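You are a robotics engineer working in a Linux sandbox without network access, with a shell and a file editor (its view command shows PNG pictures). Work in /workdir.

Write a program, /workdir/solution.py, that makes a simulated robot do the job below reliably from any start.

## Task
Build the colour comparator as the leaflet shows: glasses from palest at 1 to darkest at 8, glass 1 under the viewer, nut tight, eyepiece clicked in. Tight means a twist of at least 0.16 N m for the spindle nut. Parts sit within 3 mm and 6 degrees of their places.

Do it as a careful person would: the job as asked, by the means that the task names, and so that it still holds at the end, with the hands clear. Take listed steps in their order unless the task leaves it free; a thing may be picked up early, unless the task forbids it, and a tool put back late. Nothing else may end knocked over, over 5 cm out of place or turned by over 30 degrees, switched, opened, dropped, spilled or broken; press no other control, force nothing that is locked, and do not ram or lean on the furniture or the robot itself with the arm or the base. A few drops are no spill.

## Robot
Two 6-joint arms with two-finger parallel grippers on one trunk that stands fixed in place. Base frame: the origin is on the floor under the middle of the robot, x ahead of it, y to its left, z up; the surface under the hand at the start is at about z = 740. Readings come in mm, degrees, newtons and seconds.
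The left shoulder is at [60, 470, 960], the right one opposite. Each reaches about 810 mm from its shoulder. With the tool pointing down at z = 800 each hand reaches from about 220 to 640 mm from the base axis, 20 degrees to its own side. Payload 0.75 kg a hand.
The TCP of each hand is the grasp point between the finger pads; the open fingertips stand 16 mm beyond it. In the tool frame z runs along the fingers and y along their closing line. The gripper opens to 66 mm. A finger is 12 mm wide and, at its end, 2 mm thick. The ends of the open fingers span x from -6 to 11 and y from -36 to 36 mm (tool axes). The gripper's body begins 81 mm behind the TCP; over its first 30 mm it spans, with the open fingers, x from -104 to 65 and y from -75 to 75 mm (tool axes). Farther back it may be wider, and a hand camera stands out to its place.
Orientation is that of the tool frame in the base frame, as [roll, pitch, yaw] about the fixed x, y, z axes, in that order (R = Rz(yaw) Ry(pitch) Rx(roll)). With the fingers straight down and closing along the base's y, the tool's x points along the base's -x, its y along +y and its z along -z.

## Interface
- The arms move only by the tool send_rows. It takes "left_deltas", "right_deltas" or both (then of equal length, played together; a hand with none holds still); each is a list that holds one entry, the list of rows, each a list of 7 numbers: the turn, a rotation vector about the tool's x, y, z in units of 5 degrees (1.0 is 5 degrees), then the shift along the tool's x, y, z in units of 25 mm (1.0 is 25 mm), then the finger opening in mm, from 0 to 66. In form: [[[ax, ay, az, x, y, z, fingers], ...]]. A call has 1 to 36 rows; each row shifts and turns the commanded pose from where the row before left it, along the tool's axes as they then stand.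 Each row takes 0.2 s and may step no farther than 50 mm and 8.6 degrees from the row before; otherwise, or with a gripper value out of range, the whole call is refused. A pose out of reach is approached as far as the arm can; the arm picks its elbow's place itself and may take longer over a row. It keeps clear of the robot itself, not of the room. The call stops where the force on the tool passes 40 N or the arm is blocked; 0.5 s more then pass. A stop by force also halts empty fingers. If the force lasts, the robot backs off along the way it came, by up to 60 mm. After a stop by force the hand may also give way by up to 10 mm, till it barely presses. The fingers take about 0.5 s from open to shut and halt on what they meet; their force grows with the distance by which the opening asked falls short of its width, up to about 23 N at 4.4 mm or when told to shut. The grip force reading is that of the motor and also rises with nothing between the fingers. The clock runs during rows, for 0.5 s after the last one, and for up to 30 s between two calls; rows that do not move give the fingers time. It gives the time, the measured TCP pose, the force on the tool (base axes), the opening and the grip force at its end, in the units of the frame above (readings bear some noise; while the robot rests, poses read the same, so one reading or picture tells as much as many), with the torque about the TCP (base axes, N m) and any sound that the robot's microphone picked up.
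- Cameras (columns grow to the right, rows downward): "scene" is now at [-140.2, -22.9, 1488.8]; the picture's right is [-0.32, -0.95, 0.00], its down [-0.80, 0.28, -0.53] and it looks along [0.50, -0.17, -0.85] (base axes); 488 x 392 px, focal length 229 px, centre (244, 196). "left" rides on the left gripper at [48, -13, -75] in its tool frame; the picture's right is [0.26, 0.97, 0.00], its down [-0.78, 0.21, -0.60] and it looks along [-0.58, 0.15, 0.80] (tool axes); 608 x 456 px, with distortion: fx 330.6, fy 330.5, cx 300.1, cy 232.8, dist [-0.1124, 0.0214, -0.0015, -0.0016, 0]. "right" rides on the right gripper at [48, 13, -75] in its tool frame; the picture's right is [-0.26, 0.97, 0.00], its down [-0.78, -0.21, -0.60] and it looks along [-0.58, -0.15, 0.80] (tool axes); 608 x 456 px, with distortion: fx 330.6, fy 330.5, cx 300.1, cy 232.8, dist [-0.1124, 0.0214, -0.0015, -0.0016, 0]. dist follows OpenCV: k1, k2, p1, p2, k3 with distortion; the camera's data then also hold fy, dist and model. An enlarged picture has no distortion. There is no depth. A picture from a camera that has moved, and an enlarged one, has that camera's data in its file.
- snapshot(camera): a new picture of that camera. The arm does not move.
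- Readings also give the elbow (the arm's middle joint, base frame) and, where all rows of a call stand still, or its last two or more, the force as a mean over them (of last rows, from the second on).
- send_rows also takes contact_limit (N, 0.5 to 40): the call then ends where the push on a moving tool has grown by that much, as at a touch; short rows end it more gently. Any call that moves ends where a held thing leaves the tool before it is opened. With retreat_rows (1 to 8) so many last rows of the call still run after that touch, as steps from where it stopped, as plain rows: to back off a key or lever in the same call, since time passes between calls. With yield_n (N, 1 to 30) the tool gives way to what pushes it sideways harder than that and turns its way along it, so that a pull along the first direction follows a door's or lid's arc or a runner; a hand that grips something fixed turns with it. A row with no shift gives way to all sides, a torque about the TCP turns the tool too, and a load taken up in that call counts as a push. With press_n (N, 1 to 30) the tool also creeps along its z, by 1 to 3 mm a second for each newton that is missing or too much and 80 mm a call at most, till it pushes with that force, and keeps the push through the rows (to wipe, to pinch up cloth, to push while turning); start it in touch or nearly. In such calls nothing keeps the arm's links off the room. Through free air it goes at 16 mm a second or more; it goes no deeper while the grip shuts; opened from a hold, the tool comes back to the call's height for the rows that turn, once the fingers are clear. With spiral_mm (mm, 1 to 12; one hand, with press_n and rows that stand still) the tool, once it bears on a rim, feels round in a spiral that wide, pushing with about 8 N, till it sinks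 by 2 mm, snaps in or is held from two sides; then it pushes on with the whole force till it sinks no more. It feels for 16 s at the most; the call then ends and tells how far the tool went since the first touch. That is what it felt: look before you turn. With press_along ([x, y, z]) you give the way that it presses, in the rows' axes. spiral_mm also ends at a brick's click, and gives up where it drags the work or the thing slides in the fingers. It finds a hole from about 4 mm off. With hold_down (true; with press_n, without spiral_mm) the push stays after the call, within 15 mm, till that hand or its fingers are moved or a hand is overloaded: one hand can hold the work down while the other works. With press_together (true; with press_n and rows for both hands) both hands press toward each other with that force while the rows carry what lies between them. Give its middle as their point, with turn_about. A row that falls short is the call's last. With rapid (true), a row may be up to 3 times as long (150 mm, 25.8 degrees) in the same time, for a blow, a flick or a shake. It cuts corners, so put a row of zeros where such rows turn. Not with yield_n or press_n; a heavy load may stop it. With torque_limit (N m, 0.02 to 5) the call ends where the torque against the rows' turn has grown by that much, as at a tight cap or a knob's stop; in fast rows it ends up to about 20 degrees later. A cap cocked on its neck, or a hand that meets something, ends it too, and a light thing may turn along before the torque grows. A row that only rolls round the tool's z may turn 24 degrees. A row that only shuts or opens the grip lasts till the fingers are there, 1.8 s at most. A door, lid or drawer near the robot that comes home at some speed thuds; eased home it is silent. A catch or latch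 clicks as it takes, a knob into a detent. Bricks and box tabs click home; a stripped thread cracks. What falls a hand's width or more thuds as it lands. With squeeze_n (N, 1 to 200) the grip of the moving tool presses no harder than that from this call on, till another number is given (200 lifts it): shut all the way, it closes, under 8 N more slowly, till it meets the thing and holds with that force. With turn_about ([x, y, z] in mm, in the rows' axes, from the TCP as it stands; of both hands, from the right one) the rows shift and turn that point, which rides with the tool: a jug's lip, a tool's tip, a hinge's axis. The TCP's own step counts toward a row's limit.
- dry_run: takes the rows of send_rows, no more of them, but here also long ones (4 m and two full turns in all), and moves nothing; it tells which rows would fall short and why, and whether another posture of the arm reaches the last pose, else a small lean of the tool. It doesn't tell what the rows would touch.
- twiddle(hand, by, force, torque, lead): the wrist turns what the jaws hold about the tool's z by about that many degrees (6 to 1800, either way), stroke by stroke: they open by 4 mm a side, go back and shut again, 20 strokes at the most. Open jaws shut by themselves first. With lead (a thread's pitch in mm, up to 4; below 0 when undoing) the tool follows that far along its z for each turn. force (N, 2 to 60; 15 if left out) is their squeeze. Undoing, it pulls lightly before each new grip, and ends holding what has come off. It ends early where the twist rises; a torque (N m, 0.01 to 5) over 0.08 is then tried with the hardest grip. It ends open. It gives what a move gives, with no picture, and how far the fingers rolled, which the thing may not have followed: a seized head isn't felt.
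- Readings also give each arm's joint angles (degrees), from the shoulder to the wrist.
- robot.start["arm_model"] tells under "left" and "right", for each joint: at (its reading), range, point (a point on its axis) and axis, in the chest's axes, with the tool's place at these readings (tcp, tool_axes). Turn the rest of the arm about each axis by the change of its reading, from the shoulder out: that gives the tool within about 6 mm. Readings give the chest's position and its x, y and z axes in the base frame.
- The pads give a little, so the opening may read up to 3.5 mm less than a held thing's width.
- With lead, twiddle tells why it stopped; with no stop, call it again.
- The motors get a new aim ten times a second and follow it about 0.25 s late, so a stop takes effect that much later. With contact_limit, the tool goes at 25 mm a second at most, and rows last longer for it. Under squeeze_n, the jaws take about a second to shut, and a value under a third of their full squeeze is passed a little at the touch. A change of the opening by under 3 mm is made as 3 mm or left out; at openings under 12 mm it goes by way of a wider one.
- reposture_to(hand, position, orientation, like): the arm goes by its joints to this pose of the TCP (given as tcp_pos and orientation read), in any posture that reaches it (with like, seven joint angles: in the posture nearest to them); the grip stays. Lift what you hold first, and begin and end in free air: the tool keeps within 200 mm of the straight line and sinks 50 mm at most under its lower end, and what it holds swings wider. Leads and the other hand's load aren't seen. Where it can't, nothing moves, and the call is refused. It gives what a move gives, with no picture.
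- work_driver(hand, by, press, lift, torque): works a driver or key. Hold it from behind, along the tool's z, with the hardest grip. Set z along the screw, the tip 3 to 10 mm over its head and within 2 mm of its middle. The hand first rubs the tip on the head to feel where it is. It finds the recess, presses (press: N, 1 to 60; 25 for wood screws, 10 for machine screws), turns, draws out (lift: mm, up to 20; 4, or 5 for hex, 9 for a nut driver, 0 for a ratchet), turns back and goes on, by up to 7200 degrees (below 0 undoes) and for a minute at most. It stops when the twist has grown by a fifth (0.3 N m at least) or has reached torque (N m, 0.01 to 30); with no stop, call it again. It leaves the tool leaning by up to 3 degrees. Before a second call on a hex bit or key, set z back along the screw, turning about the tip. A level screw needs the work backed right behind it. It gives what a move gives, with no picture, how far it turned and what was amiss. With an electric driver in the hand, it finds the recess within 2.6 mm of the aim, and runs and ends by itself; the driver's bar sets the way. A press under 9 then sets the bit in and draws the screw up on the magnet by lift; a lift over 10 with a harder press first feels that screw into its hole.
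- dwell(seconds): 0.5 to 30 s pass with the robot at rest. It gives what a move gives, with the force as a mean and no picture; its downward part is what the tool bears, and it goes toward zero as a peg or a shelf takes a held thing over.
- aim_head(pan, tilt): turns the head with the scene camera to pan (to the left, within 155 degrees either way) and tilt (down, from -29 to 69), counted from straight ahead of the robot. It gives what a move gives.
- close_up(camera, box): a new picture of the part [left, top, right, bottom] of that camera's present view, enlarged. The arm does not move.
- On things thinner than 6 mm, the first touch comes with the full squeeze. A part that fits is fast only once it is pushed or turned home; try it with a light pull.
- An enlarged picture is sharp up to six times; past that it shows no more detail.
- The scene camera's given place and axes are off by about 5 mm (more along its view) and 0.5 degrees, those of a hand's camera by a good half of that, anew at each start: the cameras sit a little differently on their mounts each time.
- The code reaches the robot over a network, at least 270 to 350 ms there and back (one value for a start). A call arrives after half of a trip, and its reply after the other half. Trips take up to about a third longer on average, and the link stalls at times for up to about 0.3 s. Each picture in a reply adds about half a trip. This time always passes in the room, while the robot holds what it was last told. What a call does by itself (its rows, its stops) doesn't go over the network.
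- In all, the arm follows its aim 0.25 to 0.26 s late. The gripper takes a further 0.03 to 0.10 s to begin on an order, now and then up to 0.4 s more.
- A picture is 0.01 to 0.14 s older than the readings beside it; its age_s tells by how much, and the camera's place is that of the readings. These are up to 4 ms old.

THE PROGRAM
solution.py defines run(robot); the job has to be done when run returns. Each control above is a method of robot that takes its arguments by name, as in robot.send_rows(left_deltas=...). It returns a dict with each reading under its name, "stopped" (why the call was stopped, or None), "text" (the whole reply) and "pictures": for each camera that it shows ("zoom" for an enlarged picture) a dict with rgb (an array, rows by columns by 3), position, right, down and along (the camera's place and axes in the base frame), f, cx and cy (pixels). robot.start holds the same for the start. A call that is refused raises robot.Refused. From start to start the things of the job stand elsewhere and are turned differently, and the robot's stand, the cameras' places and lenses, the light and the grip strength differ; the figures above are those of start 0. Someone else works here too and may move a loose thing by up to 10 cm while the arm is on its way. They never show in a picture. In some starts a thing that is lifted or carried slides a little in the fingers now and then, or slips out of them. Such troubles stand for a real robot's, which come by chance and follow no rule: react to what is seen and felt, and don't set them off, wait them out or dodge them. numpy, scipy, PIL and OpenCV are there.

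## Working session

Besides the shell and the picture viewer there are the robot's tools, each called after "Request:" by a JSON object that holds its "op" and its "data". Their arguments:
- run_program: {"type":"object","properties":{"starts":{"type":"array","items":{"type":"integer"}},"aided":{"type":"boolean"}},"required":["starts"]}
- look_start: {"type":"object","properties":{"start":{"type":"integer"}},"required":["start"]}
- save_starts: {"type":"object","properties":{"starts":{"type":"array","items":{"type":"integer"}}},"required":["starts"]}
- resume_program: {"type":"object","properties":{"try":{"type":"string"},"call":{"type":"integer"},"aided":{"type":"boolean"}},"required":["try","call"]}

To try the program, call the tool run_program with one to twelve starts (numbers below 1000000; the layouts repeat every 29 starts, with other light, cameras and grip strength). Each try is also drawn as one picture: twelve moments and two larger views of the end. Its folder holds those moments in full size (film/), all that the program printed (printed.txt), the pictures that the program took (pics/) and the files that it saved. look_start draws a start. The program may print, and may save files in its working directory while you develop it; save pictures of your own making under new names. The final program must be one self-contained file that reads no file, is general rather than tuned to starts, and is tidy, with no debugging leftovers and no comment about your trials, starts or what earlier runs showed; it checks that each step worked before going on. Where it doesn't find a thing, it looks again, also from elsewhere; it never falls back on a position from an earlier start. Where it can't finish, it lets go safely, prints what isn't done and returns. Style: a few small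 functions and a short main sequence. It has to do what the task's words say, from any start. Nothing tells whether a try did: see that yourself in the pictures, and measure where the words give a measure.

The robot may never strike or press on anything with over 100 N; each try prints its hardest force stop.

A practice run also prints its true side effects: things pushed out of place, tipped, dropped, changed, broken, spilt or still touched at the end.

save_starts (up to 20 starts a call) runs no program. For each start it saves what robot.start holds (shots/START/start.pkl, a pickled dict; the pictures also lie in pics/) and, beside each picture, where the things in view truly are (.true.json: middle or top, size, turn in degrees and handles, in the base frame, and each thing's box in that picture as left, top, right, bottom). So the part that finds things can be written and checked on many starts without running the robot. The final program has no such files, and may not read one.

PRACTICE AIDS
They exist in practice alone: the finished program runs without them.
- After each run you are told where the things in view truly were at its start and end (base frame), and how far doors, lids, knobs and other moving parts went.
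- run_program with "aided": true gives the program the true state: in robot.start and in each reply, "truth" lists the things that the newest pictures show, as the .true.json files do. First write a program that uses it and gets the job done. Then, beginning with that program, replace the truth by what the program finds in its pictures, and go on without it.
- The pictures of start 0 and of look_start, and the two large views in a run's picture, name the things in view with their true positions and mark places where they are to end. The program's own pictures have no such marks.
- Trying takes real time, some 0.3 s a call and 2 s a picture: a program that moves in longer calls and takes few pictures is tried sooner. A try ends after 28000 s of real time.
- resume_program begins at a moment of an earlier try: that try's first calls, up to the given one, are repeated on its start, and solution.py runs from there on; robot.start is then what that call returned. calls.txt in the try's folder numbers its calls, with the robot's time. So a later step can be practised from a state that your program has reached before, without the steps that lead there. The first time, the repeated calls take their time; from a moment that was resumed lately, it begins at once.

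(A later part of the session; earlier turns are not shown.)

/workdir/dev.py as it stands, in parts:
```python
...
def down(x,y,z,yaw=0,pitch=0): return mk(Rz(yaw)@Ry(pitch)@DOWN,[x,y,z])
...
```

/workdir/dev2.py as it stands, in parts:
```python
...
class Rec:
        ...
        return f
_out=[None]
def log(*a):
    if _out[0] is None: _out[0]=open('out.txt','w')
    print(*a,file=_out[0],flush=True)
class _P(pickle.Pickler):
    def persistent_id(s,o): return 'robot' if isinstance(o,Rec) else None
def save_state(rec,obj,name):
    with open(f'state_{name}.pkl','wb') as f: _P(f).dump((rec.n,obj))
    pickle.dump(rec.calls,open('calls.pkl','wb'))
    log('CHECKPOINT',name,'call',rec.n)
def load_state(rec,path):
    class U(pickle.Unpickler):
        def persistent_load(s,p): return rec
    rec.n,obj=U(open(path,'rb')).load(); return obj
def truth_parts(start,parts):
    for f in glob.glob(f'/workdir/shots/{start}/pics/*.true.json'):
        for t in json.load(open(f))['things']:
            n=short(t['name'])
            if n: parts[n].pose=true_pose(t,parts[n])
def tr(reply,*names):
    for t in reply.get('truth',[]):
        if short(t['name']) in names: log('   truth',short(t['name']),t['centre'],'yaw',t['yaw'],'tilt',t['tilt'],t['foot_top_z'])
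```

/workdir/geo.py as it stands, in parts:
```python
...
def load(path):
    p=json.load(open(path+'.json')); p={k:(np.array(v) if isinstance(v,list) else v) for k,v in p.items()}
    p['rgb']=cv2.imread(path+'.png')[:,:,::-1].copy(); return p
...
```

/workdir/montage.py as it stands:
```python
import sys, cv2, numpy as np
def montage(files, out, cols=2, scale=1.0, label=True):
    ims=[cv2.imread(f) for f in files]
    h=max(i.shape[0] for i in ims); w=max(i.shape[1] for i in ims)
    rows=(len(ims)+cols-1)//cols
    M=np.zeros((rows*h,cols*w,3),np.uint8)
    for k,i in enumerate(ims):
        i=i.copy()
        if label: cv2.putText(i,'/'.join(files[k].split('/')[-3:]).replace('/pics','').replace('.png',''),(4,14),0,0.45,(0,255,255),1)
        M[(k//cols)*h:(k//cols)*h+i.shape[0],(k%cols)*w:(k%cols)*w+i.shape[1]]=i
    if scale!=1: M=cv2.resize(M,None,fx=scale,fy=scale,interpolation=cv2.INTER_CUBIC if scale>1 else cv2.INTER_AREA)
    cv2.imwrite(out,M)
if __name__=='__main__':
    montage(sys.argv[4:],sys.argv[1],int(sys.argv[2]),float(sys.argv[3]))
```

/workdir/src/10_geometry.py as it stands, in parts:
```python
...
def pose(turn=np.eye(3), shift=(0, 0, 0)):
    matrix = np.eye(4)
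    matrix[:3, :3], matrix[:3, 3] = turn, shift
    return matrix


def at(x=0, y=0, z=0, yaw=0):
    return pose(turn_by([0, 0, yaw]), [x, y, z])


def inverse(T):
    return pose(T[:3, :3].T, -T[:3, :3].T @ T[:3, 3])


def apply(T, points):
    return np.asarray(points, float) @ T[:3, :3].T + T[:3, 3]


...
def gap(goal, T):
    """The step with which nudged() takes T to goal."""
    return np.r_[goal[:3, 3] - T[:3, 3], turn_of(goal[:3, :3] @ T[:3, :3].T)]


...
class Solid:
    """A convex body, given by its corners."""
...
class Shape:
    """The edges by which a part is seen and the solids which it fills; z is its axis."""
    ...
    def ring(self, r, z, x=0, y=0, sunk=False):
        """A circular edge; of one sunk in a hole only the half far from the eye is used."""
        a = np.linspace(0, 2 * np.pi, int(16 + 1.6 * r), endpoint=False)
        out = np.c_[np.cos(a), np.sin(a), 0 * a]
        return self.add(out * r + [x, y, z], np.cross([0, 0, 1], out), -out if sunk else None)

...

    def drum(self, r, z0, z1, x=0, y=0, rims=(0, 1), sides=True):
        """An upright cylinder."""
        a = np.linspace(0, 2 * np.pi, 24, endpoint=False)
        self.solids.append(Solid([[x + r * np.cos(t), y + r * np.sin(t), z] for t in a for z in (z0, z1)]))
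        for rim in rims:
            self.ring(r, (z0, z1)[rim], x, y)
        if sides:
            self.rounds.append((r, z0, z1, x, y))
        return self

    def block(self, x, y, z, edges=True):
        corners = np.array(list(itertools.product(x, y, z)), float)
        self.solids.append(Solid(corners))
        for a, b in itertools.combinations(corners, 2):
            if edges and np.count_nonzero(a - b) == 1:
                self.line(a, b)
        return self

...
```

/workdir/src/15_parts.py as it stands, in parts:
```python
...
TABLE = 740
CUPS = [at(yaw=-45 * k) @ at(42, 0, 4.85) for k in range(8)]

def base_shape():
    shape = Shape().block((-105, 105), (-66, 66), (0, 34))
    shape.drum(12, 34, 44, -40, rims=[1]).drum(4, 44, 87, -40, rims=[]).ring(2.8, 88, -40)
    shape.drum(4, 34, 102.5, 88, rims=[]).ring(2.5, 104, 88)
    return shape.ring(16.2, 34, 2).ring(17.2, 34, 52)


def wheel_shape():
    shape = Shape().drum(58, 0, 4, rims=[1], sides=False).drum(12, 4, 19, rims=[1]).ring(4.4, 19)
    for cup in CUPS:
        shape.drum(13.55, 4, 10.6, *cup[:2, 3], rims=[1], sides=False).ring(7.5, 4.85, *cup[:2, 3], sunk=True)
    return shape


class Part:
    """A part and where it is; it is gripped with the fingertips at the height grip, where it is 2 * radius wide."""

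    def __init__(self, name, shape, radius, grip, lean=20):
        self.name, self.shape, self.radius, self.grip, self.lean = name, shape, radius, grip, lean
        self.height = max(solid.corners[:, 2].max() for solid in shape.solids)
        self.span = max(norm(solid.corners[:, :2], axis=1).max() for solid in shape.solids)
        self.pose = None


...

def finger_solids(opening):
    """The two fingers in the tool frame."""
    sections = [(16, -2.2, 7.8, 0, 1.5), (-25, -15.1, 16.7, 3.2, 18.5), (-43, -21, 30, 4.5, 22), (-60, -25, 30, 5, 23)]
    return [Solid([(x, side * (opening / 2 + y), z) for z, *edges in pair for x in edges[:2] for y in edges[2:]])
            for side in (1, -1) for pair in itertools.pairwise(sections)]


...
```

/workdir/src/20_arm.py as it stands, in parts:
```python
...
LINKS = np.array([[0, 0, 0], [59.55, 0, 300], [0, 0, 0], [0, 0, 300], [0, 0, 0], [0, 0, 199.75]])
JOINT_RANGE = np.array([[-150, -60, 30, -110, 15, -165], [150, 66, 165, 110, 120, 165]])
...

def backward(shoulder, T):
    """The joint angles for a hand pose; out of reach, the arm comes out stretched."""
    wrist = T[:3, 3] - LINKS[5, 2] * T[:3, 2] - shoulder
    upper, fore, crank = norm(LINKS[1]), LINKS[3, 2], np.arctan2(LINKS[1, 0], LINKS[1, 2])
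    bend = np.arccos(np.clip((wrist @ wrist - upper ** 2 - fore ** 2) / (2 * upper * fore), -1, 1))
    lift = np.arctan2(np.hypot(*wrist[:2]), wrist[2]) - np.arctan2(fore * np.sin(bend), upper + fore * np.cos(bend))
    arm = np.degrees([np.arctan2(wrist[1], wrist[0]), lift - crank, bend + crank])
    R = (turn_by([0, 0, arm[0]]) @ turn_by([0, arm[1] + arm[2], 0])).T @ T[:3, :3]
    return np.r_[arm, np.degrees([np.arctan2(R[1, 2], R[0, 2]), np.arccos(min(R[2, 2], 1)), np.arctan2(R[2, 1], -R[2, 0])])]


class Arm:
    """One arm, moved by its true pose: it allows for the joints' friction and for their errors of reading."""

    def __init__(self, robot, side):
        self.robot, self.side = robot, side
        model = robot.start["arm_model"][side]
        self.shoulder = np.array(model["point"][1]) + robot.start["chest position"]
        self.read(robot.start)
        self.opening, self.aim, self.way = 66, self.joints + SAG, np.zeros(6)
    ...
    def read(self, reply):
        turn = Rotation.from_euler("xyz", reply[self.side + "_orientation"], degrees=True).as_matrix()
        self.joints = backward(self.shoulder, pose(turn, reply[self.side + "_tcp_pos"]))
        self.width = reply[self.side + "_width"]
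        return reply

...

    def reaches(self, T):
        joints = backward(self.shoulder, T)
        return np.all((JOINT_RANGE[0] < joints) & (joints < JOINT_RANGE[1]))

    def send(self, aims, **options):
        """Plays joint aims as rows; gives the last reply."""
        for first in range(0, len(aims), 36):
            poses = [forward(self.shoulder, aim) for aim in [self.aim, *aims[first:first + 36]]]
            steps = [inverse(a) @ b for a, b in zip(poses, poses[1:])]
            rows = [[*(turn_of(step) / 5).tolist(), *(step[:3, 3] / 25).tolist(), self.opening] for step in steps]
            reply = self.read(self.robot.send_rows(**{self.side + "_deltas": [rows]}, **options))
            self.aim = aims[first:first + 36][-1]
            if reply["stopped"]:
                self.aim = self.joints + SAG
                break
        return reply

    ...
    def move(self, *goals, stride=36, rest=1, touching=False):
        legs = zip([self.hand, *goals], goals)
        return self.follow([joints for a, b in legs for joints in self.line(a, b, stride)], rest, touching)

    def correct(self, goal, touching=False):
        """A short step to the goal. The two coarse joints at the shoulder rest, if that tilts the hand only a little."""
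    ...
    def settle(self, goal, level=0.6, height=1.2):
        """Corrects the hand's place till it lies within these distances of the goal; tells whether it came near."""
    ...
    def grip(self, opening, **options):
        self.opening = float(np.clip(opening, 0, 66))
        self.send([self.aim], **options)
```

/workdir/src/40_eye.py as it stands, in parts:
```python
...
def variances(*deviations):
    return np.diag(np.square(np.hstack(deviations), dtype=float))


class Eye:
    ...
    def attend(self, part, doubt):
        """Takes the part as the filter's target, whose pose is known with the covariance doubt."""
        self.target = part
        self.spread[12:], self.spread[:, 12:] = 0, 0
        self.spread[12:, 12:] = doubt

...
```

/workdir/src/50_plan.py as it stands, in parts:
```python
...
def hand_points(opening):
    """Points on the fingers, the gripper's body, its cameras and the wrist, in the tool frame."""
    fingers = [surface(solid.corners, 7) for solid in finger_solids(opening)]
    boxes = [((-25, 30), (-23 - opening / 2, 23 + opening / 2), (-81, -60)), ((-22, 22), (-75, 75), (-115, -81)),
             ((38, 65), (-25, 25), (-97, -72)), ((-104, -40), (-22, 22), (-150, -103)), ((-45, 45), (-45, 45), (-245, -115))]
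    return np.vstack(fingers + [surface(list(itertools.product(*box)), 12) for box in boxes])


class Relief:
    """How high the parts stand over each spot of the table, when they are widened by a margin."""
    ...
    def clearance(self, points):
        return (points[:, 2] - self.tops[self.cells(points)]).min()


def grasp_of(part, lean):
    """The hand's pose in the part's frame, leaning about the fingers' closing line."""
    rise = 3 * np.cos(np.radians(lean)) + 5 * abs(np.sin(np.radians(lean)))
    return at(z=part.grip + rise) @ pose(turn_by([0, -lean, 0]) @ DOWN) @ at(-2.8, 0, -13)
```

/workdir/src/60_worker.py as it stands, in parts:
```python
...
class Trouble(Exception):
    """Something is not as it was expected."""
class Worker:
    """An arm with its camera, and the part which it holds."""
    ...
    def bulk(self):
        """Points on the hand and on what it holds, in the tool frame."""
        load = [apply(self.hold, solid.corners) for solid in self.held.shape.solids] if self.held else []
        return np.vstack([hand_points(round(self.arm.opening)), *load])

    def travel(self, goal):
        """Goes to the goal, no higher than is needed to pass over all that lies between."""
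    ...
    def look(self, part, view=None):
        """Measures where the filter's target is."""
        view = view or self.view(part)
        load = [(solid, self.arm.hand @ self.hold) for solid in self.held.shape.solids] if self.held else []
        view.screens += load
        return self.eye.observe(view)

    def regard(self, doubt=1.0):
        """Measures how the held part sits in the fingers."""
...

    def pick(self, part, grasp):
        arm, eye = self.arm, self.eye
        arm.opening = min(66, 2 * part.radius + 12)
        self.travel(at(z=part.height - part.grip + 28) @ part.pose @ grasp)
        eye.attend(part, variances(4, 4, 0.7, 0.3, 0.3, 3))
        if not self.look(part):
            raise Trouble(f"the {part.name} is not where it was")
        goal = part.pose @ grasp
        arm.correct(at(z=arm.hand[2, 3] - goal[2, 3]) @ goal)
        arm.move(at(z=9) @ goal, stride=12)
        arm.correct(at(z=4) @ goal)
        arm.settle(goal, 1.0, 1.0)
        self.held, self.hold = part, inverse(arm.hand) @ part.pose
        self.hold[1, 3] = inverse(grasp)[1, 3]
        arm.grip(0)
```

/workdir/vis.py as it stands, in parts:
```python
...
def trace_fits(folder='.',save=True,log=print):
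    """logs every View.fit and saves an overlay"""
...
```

View /workdir/tmp/m.png

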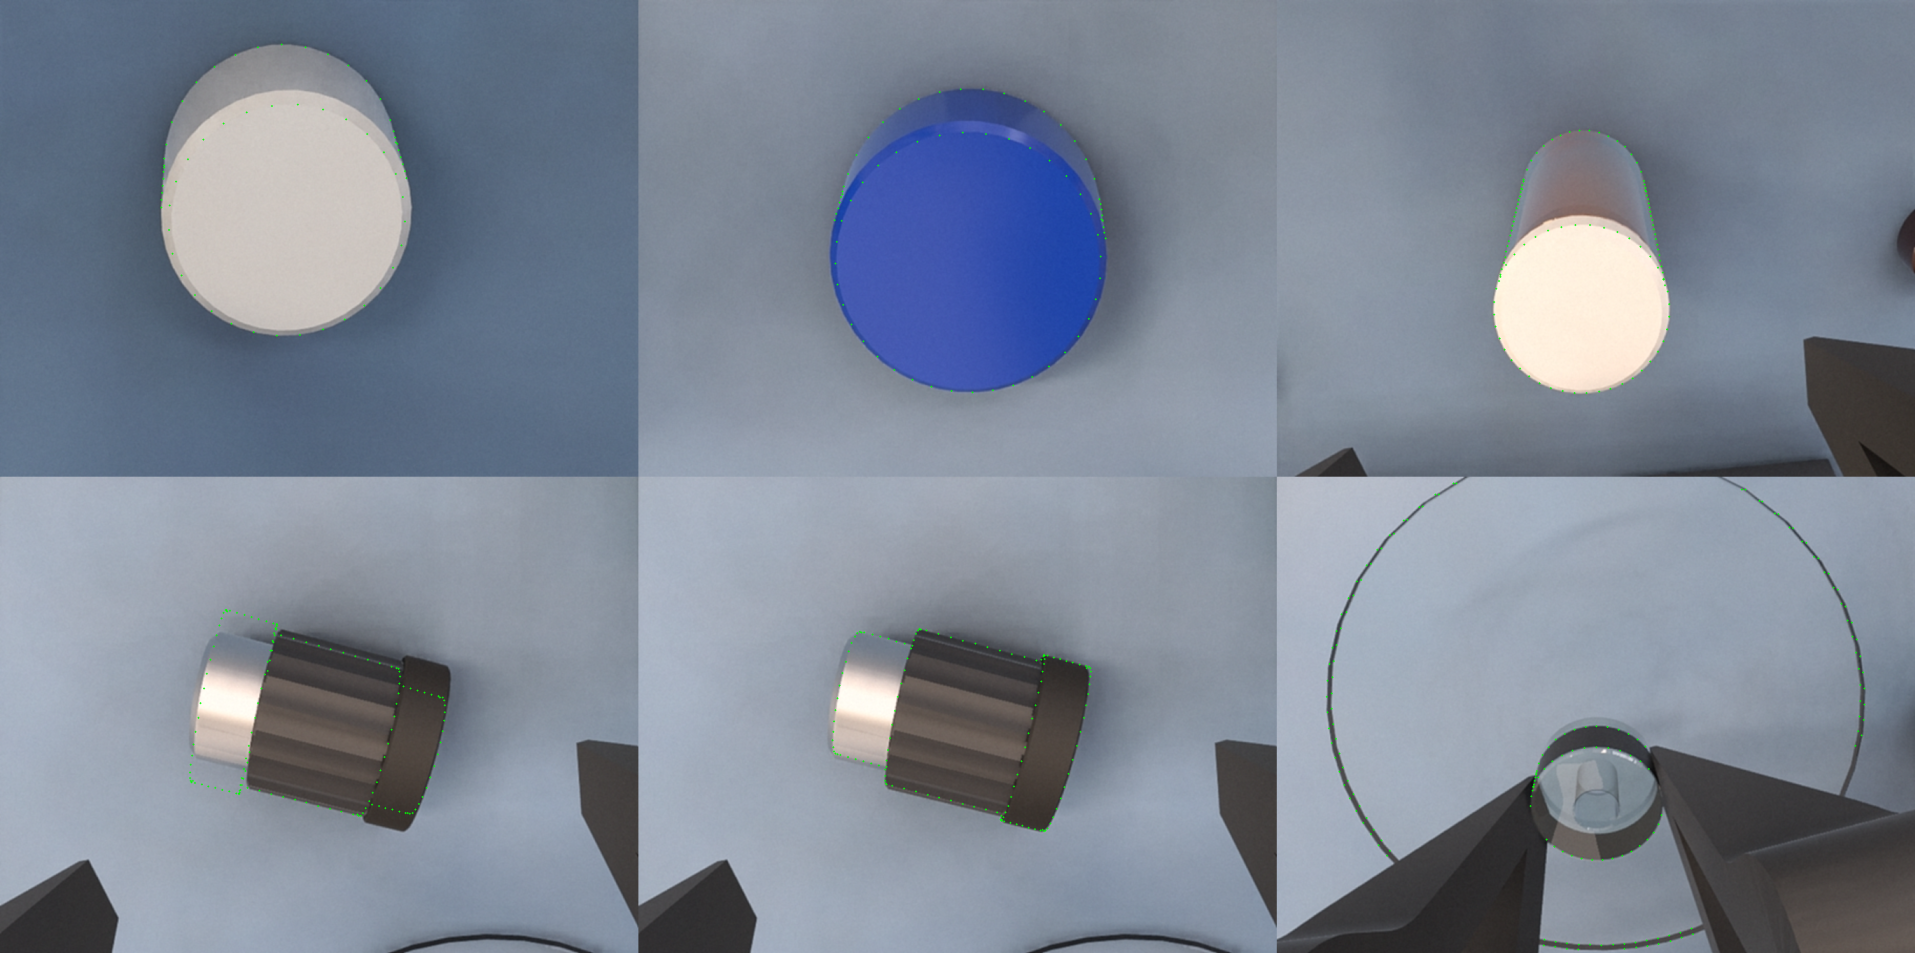

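```bash
cd /workdir && python - <<'E'
p='src/10_geometry.py'; s=open(p).read()
a=s.index('    def drum('); b=s.index('    def block(')
s=s[:a]+'''    def drum(self, r, z0, z1, x=0, y=0, rims=(0, 1), sides=True, bevel=0.0):
        """An upright cylinder."""
        a = np.linspace(0, 2 * np.pi, 24, endpoint=False)
        self.solids.append(Solid([[x + r * np.cos(t), y + r * np.sin(t), z] for t in a for z in (z0, z1)]))
        for rim in rims:
            self.ring(r, (z0 + bevel, z1 - bevel)[rim], x, y, spare=bevel)
        if sides:
            self.rounds.append((r, z0 + bevel, z1 - bevel, x, y))
        return self

'''+s[b:]
s=s.replace("self.ring(r, (z0 + bevel, z1 - bevel)[rim], x, y, spare=bevel)","self.ring(r, (z0 + bevel, z1 - bevel)[rim], x, y)")
s=s.replace("self.solids.append(Solid([[x + r * np.cos(t), y + r * np.sin(t), z] for t in a for z in (z0, z1)]))","self.solids.append(Solid([[x + r * np.cos(t), y + r * np.sin(t), z] for t in a for z in (z0 + bevel, z1 - bevel)]))")
open(p,'w').write(s)

p='src/15_parts.py'; s=open(p).read()
a=s.index('class Part:'); b=s.index('def finger_solids')
s=s[:a]+'''def cover_shape():
    shape = Shape().drum(56, 1.1, 3.1, rims=[1], sides=False).drum(13.1, 5.8, 15.4)
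    return shape.ring(56, 1.2)


class Part:
    """A part and its pose. It is gripped with the fingertips at the height grip, where it is 2 * radius wide."""

    def __init__(self, name, shape, radius, grip, turns=24):
        self.name, self.shape, self.radius, self.grip = name, shape, radius, grip
        self.corners = np.vstack([solid.corners for solid in shape.solids])
        self.height, self.span = self.corners[:, 2].max(), norm(self.corners[:, :2], axis=1).max()
        self.spins = np.array([at(yaw=360 * k / turns) for k in range(turns)])
        self.pose = None


def make_parts():
    parts = [Part("base", base_shape(), 12, 35.5),
             Part("filter", Shape().drum(15, 0, 13, bevel=0.6), 15, 5.5),
             Part("wheel", wheel_shape(), 12, 8),
             Part("cover", cover_shape(), 13, 6),
             Part("nut", Shape().drum(13.8, 3.7, 15).drum(8.6, 0, 3.7, sides=False, rims=[0]).ring(4.85, 15), 14, 5.5),
             Part("cell", Shape().drum(16.5, 0, 75, bevel=0.8).ring(16.5, 72), 16.5, 58),
             Part("shield", Shape().drum(20.5, 0, 70, bevel=0.5).ring(17.1, 70), 20.5, 52),
             Part("viewer", Shape().block((-55.5, 55.5), (-25.8, 25.8), (0, 26)).ring(12.3, 26, -6.5), 26, 11, turns=2),
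             Part("eyepiece", Shape().drum(10.9, 0.6, 10.6, rims=[0]).drum(13.8, 10.6, 32.8, rims=[0]).drum(15, 32.8, 41), 14, 19)]
    parts += [Part(name, Shape().drum(10, 0, 14, bevel=0.6), 10, 5.5) for name in GLASSES]
    return {part.name: part for part in parts}


'''+s[b:]
s=s.replace('''CUPS = [''','''GLASSES = ["white", "cream", "yellow", "gold", "orange", "red", "brown", "black"]
CUPS = [''')
open(p,'w').write(s)

p='src/20_arm.py'; s=open(p).read()
a=s.index('def backward'); b=s.index('class Arm:')
s=s[:a]+'''def backward(shoulder, T):
    """The joint angles for one hand pose or for many; out of reach, the arm comes out all but stretched."""
    x, y, z = np.moveaxis(T[..., :3, 3] - LINKS[5, 2] * T[..., :3, 2] - shoulder, -1, 0)
    upper, fore, crank = norm(LINKS[1]), LINKS[3, 2], np.arctan2(LINKS[1, 0], LINKS[1, 2])
    bend = np.arccos(np.clip((x * x + y * y + z * z - upper ** 2 - fore ** 2) / (2 * upper * fore), -1, 0.98))
    lift = np.arctan2(np.hypot(x, y), z) - np.arctan2(fore * np.sin(bend), upper + fore * np.cos(bend))
    R = Rotation.from_euler("ZY", np.stack([np.arctan2(y, x), lift + bend], -1)).inv().as_matrix() @ T[..., :3, :3]
    wrist = np.arctan2(R[..., 1, 2], R[..., 0, 2]), np.arccos(R[..., 2, 2].clip(-1, 1)), np.arctan2(R[..., 2, 1], -R[..., 2, 0])
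    return np.degrees(np.stack([np.arctan2(y, x), lift - crank, bend + crank, *wrist], -1))


'''+s[b:]
a=s.index('    def reaches'); b=s.index('    def send')
s=s[:a]+'''    def strain(self, T):
        """How awkward hand poses are for the arm; infinite where they are out of its reach."""
        joints = backward(self.shoulder, T)
        room = np.minimum(joints - JOINT_RANGE[0], JOINT_RANGE[1] - joints)
        cost = np.maximum(0, 1 - room / [10, 10, 25, 30, 20, 90]) ** 2 @ [1, 1, 2.5, 1, 1.5, 1]
        return np.where(room.min(-1) > 0, cost, np.inf)

'''+s[b:]
open(p,'w').write(s)
E
cat >> src/50_plan.py <<'E'


def headroom(part):
    """How far above its grasp the hand waits to look at the part."""
    return min(part.height - part.grip, 20) + 26


class Room:
    """The table as the hand meets it while it deals with one part."""

    def __init__(self, parts, part):
        self.part, self.points = part, hand_points(opening_for(part))
        others = [other for other in parts.values() if other is not part and other.pose is not None]
        self.tight, self.roomy = Relief(others, 3), Relief(others, 10)

    def best_hand(self, arm, place, grasp, spins=None, slack=0):
        """The cost and the pose of the handiest of the grasps, turned about its axis, of the part at this place."""
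        hands = place @ (self.part.spins if spins is None else spins) @ grasp
        costs = arm.strain(np.array([hands, at(z=headroom(self.part)) @ hands])).max(0) + 3 * (1 + hands[:, 2, 2])
        best = np.inf, None
        for k in np.argsort(costs):
            if costs[k] >= best[0]:
                break
            points = apply(hands[k], self.points) + [0, 0, slack]
            if abs(hands[k, 2, 1]) < 0.15 and self.tight.clearance(points) > 1:
                cost = costs[k] + 2 * (self.roomy.clearance(points) < 1) + max(0, points[:, 0].max() - 640) / 8
                best = min(best, (cost, hands[k]), key=lambda option: option[0])
        return best

    def free_spots(self):
        """Places on the table where the part can stand clear of all others."""
        rim = apply(at(), [[r * np.cos(a), r * np.sin(a), 0] for r in np.linspace(0, self.part.span + 14, 6) for a in np.arange(0, 6.3, 0.2)])
        spots = [at(x, y, TABLE) for x in np.arange(275 + self.part.span, 610 - self.part.span, 35) for y in range(-455, 456, 35)]
        return [spot for spot in spots if self.roomy.clearance(apply(spot, rim)) > -1]


def opening_for(part):
    return min(66, round(2 * part.radius + 11))
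E
cat >> src/60_worker.py <<'E'

    def lift(self, height):
        """Raises the held part and sees that it has come along."""
        self.arm.move(at(z=height) @ self.arm.hand, stride=20)
        self.check_hold()

    def check_hold(self):
        part = self.held
        if abs(self.arm.width - 2 * part.radius) > 4 or not (self.regard() or self.regard(3)):
            raise Trouble(f"the {part.name} is not in the fingers")

    def release(self, opening, rise):
        arm, part = self.arm, self.held
        part.pose, self.held = arm.hand @ self.hold, None
        arm.grip(opening)
        arm.move(at(z=rise) @ arm.hand, stride=15)

    def set_down(self, hand):
        """Stands the held part on the table, with the hand in that pose."""
        arm, part = self.arm, self.held
        self.travel(at(z=22) @ hand)
        self.check_hold()
        arm.move(at(z=9) @ hand, stride=12)
        arm.correct(at(z=4) @ hand)
        arm.settle(at(z=0.5) @ hand, 3, 1)
        self.release(opening_for(part), 30)

    def insert(self, anchor, seat, depth):
        """Lowers the held part on to its seat, given in the anchor's frame, which lies that deep under the mouth."""
        arm, part = self.arm, self.held

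        def above(height):
            return at(z=height) @ anchor.pose @ seat @ inverse(self.hold)

        self.travel(above(depth + 16))
        self.check_hold()
        self.eye.attend(anchor, variances(3, 3, 1, 0.4, 0.4, 3))
        if not self.look(anchor):
            raise Trouble(f"the {anchor.name} is not where it was")
        arm.correct(above(depth + 9))
        arm.correct(above(depth + 5))
        arm.settle(above(depth + 2.5), 0.5, 1.5)
        log("   aim", gap(arm.hand, above(depth + 2.5)))
        arm.correct(above(depth - 3))
        log("   in", gap(arm.hand, above(depth - 3)))
        if depth > 12:
            arm.move(above(5), stride=6)
        arm.correct(above(-1))
        log("   down", gap(arm.hand, above(0)))
        arm.correct(above(-2.5), touching=True)
        log("   down", gap(arm.hand, above(0)))
E
python - <<'E'
p='/workdir/src/60_worker.py'; s=open(p).read()
s=s.replace("""    def pick(self, part, grasp):
        arm, eye = self.arm, self.eye
        arm.opening = min(66, 2 * part.radius + 12)
        self.travel(at(z=part.height - part.grip + 28) @ part.pose @ grasp)""","""    def pick(self, part, hand):
        arm, eye, grasp = self.arm, self.eye, inverse(part.pose) @ hand
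        arm.opening = opening_for(part)
        self.travel(at(z=headroom(part)) @ hand)""")
s=s.replace("        self.hold[1, 3] = inverse(grasp)[1, 3]\n","        self.hold[1, 3] -= apply(self.hold, [0, 0, part.grip])[1]\n")
s=s.replace("""        load = [apply(self.hold, solid.corners) for solid in self.held.shape.solids] if self.held else []
        return np.vstack([hand_points(round(self.arm.opening)), *load])""","""        if self.held:
            return np.vstack([hand_points(opening_for(self.held)), apply(self.hold, self.held.corners)])
        return hand_points(round(self.arm.opening))""")
open(p,'w').write(s)
E
cat > src/70_job.py <<'E'


# ---------------------------------------------------------------- the job

LEANS = (0, 12, -12, 24, -24, 36, -36, 48, -48, 60)
RELAY = 4


def route(workers, room, ends):
    """The first leg of the cheapest way to bring the part to where ends[worker, lean] are the costs of putting it.

    Gives the worker, its hand's pose for the pick and, unless that is the last leg, for setting the part down."""
    part = room.part

    def options(place):
        found = {key: room.best_hand(key[0].arm, place, grasp_of(part, key[1])) for key in itertools.product(workers, LEANS)}
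        return {key: option for key, option in found.items() if option[0] < np.inf}

    picks, onward = options(part.pose), {key: (cost, None) for key, cost in ends.items()}
    if min((cost + ends.get(key, np.inf) for key, (cost, _) in picks.items()), default=np.inf) > RELAY:
        stages = [(norm((spot - part.pose)[:2, 3]) / 200, options(spot)) for spot in room.free_spots()]
        for _ in range(2):
            for detour, stage in stages:
                rest = min((cost + onward[key][0] for key, (cost, _) in stage.items() if key in onward), default=np.inf)
                for key, (cost, hand) in stage.items():
                    if RELAY + detour + cost + rest < onward.get(key, [np.inf])[0]:
                        onward[key] = RELAY + detour + cost + rest, hand
    key = min(picks.keys() & onward.keys(), key=lambda key: picks[key][0] + onward[key][0], default=None)
    if key is None:
        raise Trouble(f"neither hand can get at the {part.name}")
    log("  route", part.name, key[0].arm.side, key[1], "cost %.1f + %.1f" % (picks[key][0], onward[key][0]), None if onward[key][1] is None else onward[key][1][:3, 3].round())
    return key[0], picks[key][1], onward[key][1]
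E
cat > tmp/a.py <<'E'
import sys; sys.path.insert(0,'/workdir')
import dev2, vis
from dev2 import *
vis.log=print
class Rb: pass
rb=Rb(); rb.start=pickle.load(open('shots/0/start.pkl','rb'))
parts=make_parts(); truth_parts(0,parts)
Ws=[Worker(rb,s,parts) for s in('left','right')]
base=parts['base']
for name,seat in [('filter',at(2,0,28)),('wheel',at(-40,0,44))]+[(g,at(-40,0,44)@c) for g,c in zip(GLASSES,CUPS)]:
    t=time.time(); p=parts[name]; room=Room(parts,p)
    ends={(w,l):room.best_hand(w.arm,base.pose@seat,grasp_of(p,l),slack=5)[0] for w in Ws for l in LEANS if abs(l)<=24}
    ends={k:c for k,c in ends.items() if c<np.inf}
    print(name,{(k[0].arm.side[0],k[1]):round(float(c),1) for k,c in ends.items()})
    route(Ws,room,ends); print(time.time()-t)
    p.pose=base.pose@seat
E
python - < tmp/a.py
```

```text
Traceback (most recent call last):
  File "<stdin>", line 12, in <module>
  File "/workdir/src/50_plan.py", line 63, in best_hand
    costs = arm.strain(np.array([hands, at(z=headroom(self.part)) @ hands])).max(0) + 3 * (1 + hands[:, 2, 2])
            ~~~~~~~~~~^^^^^^^^^^^^^^^^^^^^^^^^^^^^^^^^^^^^^^^^^^^^^^^^^^^^^^
  File "/workdir/src/20_arm.py", line 55, in strain
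    joints = backward(self.shoulder, T)
  File "/workdir/src/20_arm.py", line 27, in backward
    R = Rotation.from_euler("ZY", np.stack([np.arctan2(y, x), lift + bend], -1)).inv().as_matrix() @ T[..., :3, :3]
        ~~~~~~~~~~~~~~~~~~~^^^^^^^^^^^^^^^^^^^^^^^^^^^^^^^^^^^^^^^^^^^^^^^^^^^^^
  File "scipy/spatial/transform/_rotation.pyx", line 1428, in scipy.spatial.transform._rotation.Rotation.from_euler
  File "scipy/spatial/transform/_rotation.pyx", line 541, in scipy.spatial.transform._rotation._format_angles
ValueError: Expected `angles` to be at most 2-dimensional with width equal to number of axes specified, got (2, 24, 2) for shape
```

```bash
cd /workdir && python - <<'E'
p='/workdir/src/50_plan.py'; s=open(p).read()
s=s.replace("costs = arm.strain(np.array([hands, at(z=headroom(self.part)) @ hands])).max(0) + 3 * (1 + hands[:, 2, 2])","costs = np.maximum(arm.strain(hands), arm.strain(at(z=headroom(self.part)) @ hands)) + 6 * (1 + hands[:, 2, 2])")
open(p,'w').write(s)
p='/workdir/vis.py'; s=open(p).read()
s+='''
_out=[None]
def log(*a):
    if _out[0] is None: _out[0]=open('out.txt','w')
    print(*a,file=_out[0],flush=True)
'''
open(p,'w').write(s)
p='/workdir/dev2.py'; s=open(p).read()
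a=s.index('_out=[None]'); b=s.index('class _P')
open(p,'w').write(s[:a]+s[b:])
E
python - < tmp/a.py
```

```text
filter {('r', 0): 0.0, ('r', 12): 0.1, ('r', -12): 0.1, ('r', 24): 0.6, ('r', -24): 0.5}
  route filter right 0 cost 0.0 + 0.0 None
0.04547262191772461
wheel {('r', 0): 0.0, ('r', 12): 0.1, ('r', -12): 0.1, ('r', 24): 0.5, ('r', -24): 0.5}Traceback (most recent call last):
  File "<stdin>", line 15, in <module>
  File "/workdir/src/70_job.py", line 30, in route
    raise Trouble(f"neither hand can get at the {part.name}")
vis.Trouble: neither hand can get at the wheel
```

```bash
cd /workdir && sed -i 's/if abs(l)<=24/if abs(l)<=48/' tmp/a.py && python - < tmp/a.py
cat > solution.py <<'E'
import sys; sys.path.insert(0,'/workdir')
from dev2 import *
def run(robot):
    robot=Rec(robot); trace_fits(log=log)
    W=load_state(robot,'/workdir/runs/019_start0/state_cal.pkl'); Ws=list(W.values()); parts=Ws[0].parts
    fresh=make_parts()
    for n in parts: fresh[n].pose=parts[n].pose; parts[n]=fresh[n]
    base=parts['base']; wheel=parts['wheel']
    def mount(name,anchor,seat,depth):
        p=parts[name]
        while True:
            room=Room(parts,p)
            ends={(w,l):room.best_hand(w.arm,anchor.pose@seat,grasp_of(p,l),slack=5)[0] for w in Ws for l in LEANS if abs(l)<=48}
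            w,hand,stage=route(Ws,room,{k:c for k,c in ends.items() if c<np.inf})
            for o in Ws:
                park=pose(DOWN,[330,o.arm.shoulder[1],1000])
                if o is not w and norm((o.arm.hand-park)[:3,3])>50: o.travel(park)
            grasp=inverse(p.pose)@hand
            w.pick(p,hand); log('  width',w.arm.width,'err',gap(w.arm.hand,p.pose@grasp)); w.lift(25); log('  hold',gap(w.hold,inverse(grasp)))
            if stage is None: break
            w.set_down(stage); tr(robot.last,name); log('  believed',p.pose[:3,3])
        c,hand=room.best_hand(w.arm,anchor.pose@seat,inverse(w.hold),slack=5)
        log('  put cost',c,backward(w.arm.shoulder,hand).round())
        w.insert(anchor,inverse(anchor.pose)@hand@w.hold,depth); tr(robot.last,name)
        w.release(round(2*p.radius+6),35); tr(robot.last,name,'wheel')
        w.eye.attend(p,variances(1,1,2,1,1,3)); w.look(p); log('  seen',gap(p.pose,anchor.pose@seat))
        save_state(robot,W,name)
    mount('filter',base,at(2,0,28),6)
    mount('wheel',base,at(-40,0,44),44)
    for g,c in list(zip(GLASSES,CUPS))[:3]: mount(g,wheel,c,5.75)
E
```

```text
filter {('r', 0): 0.0, ('r', 12): 0.1, ('r', -12): 0.1, ('r', 24): 0.6, ('r', -24): 0.5, ('r', 36): 1.4, ('r', -36): 1.1, ('r', 48): 4.3, ('r', -48): 5.2}
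  route filter right 0 cost 0.0 + 0.0 None
0.047795772552490234
wheel {('l', 36): 3.5, ('l', 48): 2.4, ('l', -48): 2.6, ('r', 0): 0.0, ('r', 12): 0.1, ('r', -12): 0.1, ('r', 24): 0.5, ('r', -24): 0.5, ('r', 36): 1.2, ('r', -36): 1.1, ('r', 48): 2.2, ('r', -48): 2.0}
  route wheel left 48 cost 2.1 + 2.4 None
0.29094696044921875
white {('r', 0): 0.0, ('r', 12): 0.1, ('r', -12): 0.1, ('r', 24): 0.5, ('r', -24): 0.5, ('r', 36): 1.4, ('r', -36): 1.1, ('r', 48): 3.4, ('r', -48): 3.1}
  route white right 24 cost 1.3 + 0.5 None
0.04630231857299805
cream {('l', 48): 2.7, ('l', -48): 3.3, ('r', 0): 0.0, ('r', 12): 0.1, ('r', -12): 0.1, ('r', 24): 0.5, ('r', -24): 0.5, ('r', 36): 1.2, ('r', -36): 1.1, ('r', 48): 2.2, ('r', -48): 2.0}
  route cream right 36 cost 1.6 + 1.2 None
0.04013776779174805
yellow {('l', 36): 1.2, ('l', -36): 1.9, ('l', 48): 2.0, ('l', -48): 2.2, ('r', 0): 0.0, ('r', 12): 0.1, ('r', -12): 0.1, ('r', 24): 0.5, ('r', -24): 0.5, ('r', 36): 1.2, ('r', -36): 1.1, ('r', 48): 2.2, ('r', -48): 2.0}
  route yellow left 36 cost 1.6 + 1.2 None
0.038385868072509766
gold {('l', 24): 4.3, ('l', -24): 3.2, ('l', 36): 1.1, ('l', -36): 1.7, ('l', 48): 2.0, ('l', -48): 2.1, ('r', 0): 0.0, ('r', 12): 0.1, ('r', -12): 0.3, ('r', 24): 0.5, ('r', -24): 1.2, ('r', 36): 2.3, ('r', -36): 3.1, ('r', 48): 4.2, ('r', -48): 4.0}
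  route gold left 36 cost 1.2 + 1.1 None
0.04377627372741699
orange {('l', 36): 2.5, ('l', -36): 3.7, ('l', 48): 4.1, ('l', -48): 4.1, ('r', 0): 0.9, ('r', 12): 0.1, ('r', -12): 0.3, ('r', 24): 0.5, ('r', -24): 0.6, ('r', 36): 1.2, ('r', -36): 1.2, ('r', 48): 2.1, ('r', -48): 2.0}
  route orange left 36 cost 1.7 + 2.5 None
1.2630870342254639
red {('l', 36): 2.6, ('l', -36): 5.2, ('l', 48): 3.2, ('l', -48): 4.2, ('r', 0): 2.8, ('r', 12): 0.1, ('r', -12): 0.8, ('r', 24): 0.5, ('r', -24): 2.7, ('r', 36): 3.2, ('r', -36): 3.2, ('r', 48): 4.2, ('r', -48): 4.1}
  route red right 12 cost 0.7 + 0.1 None
0.04753732681274414
brown {('r', 0): 1.0, ('r', 12): 0.1, ('r', -12): 0.3, ('r', 24): 0.5, ('r', -24): 0.6, ('r', 36): 1.2, ('r', -36): 1.2, ('r', 48): 2.1, ('r', -48): 2.0}
  route brown right 12 cost 0.1 + 0.1 None
0.04222440719604492
black {('r', 0): 0.0, ('r', 12): 0.1, ('r', -12): 0.9, ('r', 24): 0.5, ('r', -24): 1.1, ('r', 36): 3.2, ('r', -36): 3.1, ('r', 48): 5.6, ('r', -48): 4.0}
  route black left 0 cost 0.0 + 5.3 [288.  35. 762.]
1.3361971378326416
```

Request:
{"op": "resume_program", "data": {"try": "runs/017_start0", "call": 35, "aided": true}}

```text
start 0: the program crashed; ended at 160 s after 49 calls; force stops 0; side effects: cc wheel is still touched; cc wheel does not stay where it was left; picture: runs/020_start0/film.png
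truly, at the start (base frame, mm): comparator base middle [475.0, -150.0, 792.0], turned -91.0 degrees; daylight filter middle [561.0, -309.0, 746.0], turned -147.0 degrees; colour wheel middle [576.0, 189.0, 750.0], turned -11.0 degrees; white glass standard middle [420.0, 84.0, 747.0], turned -101.0 degrees; cream glass standard middle [395.0, 131.0, 747.0], turned 144.0 degrees; yellow glass standard middle [347.0, 207.0, 747.0], turned 98.0 degrees; gold glass standard middle [548.0, 89.0, 747.0], turned -7.0 degrees; orange glass standard middle [311.0, 265.0, 747.0], turned -155.0 degrees; red glass standard middle [423.0, 31.0, 747.0], turned 32.0 degrees; brown glass standard middle [340.0, -21.0, 747.0], turned -164.0 degrees; black glass standard middle [413.0, 264.0, 747.0], turned -106.0 degrees; wheel cover middle [515.0, -495.0, 748.0], turned 86.0 degrees; sample cell middle [319.0, -115.0, 777.0], turned 134.0 degrees; light shield middle [533.0, -390.0, 775.0], turned 163.0 degrees; prism viewer middle [358.0, -400.0, 753.0], turned 91.0 degrees; spindle nut middle [350.0, -236.0, 748.0], turned -151.0 degrees
truly, at the end (base frame, mm): comparator base middle [475.0, -150.0, 792.0], turned -91.0 degrees; daylight filter middle [475.0, -152.0, 776.0], turned -17.0 degrees; colour wheel middle [475.0, -113.0, 855.0], turned -105.0 degrees; yellow glass standard middle [347.0, 207.0, 747.0], turned 98.0 degrees; orange glass standard middle [311.0, 265.0, 747.0], turned -155.0 degrees; brown glass standard middle [340.0, -21.0, 747.0], turned -164.0 degrees; black glass standard middle [413.0, 264.0, 747.0], turned -106.0 degrees; wheel cover middle [515.0, -495.0, 748.0], turned 86.0 degrees; sample cell middle [319.0, -115.0, 777.0], turned 134.0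 degrees; light shield middle [533.0, -390.0, 775.0], turned 163.0 degrees; prism viewer middle [358.0, -400.0, 753.0], turned 91.0 degrees; spindle nut middle [350.0, -236.0, 748.0], turned -151.0 degrees; eyepiece middle [398.0, -523.0, 754.0], turned -110.0 degrees; colour comparator leaflet middle [814.0, -110.0, 873.0], turned -87.0 degrees
Traceback (most recent call last):
  File "solution.py", line 29, in run
    mount('wheel',base,at(-40,0,44),44)
    ~~~~~^^^^^^^^^^^^^^^^^^^^^^^^^^^^^^
  File "solution.py", line 24, in mount
    w.insert(anchor,inverse(anchor.pose)@hand@w.hold,depth); tr(robot.last,name)
    ~~~~~~~~^^^^^^^^^^^^^^^^^^^^^^^^^^^^^^^^^^^^^^^^^^^^^^^
  File "/workdir/src/60_worker.py", line 118, in insert
    raise Trouble(f"the {anchor.name} is not where it was")
vis.Trouble: the base is not where it was
```

```bash
cd /workdir && cat runs/020_start0/out.txt | cut -c1-200; python montage.py tmp/m.png 4 0.75 runs/020_start0/fit*.jpg
```

```text
  route filter right 0 cost 0.0 + 0.0 None
  fit001 share 1.00 n 73 inn [ 2.  -0.6 -1.  -0.   0.1 -0. ] sd [4.9 5.5 2.9 0.9 0.9 3.1] 0.0s
  width 28.8 err [-0.82  1.07 -0.64  0.31 -0.17 -0.01]
  fit002 share 0.98 n 48 inn [ 1.  -1.2 -0.1 -0.3 -0.3  0. ] sd [0.8 1.1 1.2 2.1 1.5 1.5] 0.1s
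  hold [-1.7   0.15 -0.46  0.19 -0.26 -0.01]
  put cost 1.7256928854569864e-05 [ 38.  46.  71.  -0.  63. -36.]
  fit003 share 0.83 n 54 inn [-0.2 -0.4  0.  -4.7  1.6 -0. ] sd [0.5 1.2 1.2 2.4 1.  1.5] 0.1s
  fit004 share 0.85 n 194 inn [ 2.9 -1.6  2.   0.1  0.3  1. ] sd [3.8 4.  1.6 0.5 0.5 3.1] 0.3s
   aim [-0.08 -0.36 -0.35  0.2  -0.39  0.08]
   in [ 0.5  -0.42  4.09  0.21 -0.5  -0.61]
   down [ 0.03  0.95  4.05 -0.   -0.1   0.09]
   down [-0.1   0.54  2.74  0.41 -0.76  0.02]
   truth filter [475.0, -151.0, 778.0] yaw -15.0 tilt 8 [769.0, 787.0]
   truth filter [475.0, -152.0, 776.0] yaw -17.0 tilt 0 [770.0, 783.0]
   truth wheel [576.0, 189.0, 750.0] yaw -11.0 tilt 0 [740.0, 759.0]
  fit005 share 0.73 n 52 inn [-0.8 -3.6  2.4  2.4 -1.7 -0.2] sd [2.1 2.2 2.4 1.3 1.3 3.1] 0.1s
  seen [-0.19 -0.14  4.1   0.59 -3.06 74.98]
CHECKPOINT filter call 67
  route wheel left 48 cost 2.1 + 2.4 None
  fit006 share 0.88 n 394 inn [-3.5  3.6 -1.4 -0.1  0.5 -0.5] sd [4.6 5.1 1.8 0.5 0.4 3. ] 0.1s
  width 23.2 err [-0.45 -0.63 -0.77 -0.16  0.12 -0.2 ]
  fit007 share 0.71 n 361 inn [-0.2 -0.1 -0.4 -0.1  0.2 -0.1] sd [1.3 0.6 1.2 1.4 2.4 1.2] 0.5s
  hold [-0.74 -0.01  0.44 -0.1  -0.08 -0.03]
  put cost 2.3489221563510783 [-49.  61.  51. -41.  30.  55.]
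  fit008 share 0.69 n 360 inn [-0.   0.2 -0.2  0.1  0.   0.1] sd [0.6 1.3 1.2 2.4 1.4 1.2] 0.6s
  fit009 share 0.00 n 5 inn [0. 0. 0. 0. 0. 0.] sd [4.5 3.8 2.1 0.5 0.6 3. ] 0.1s
```

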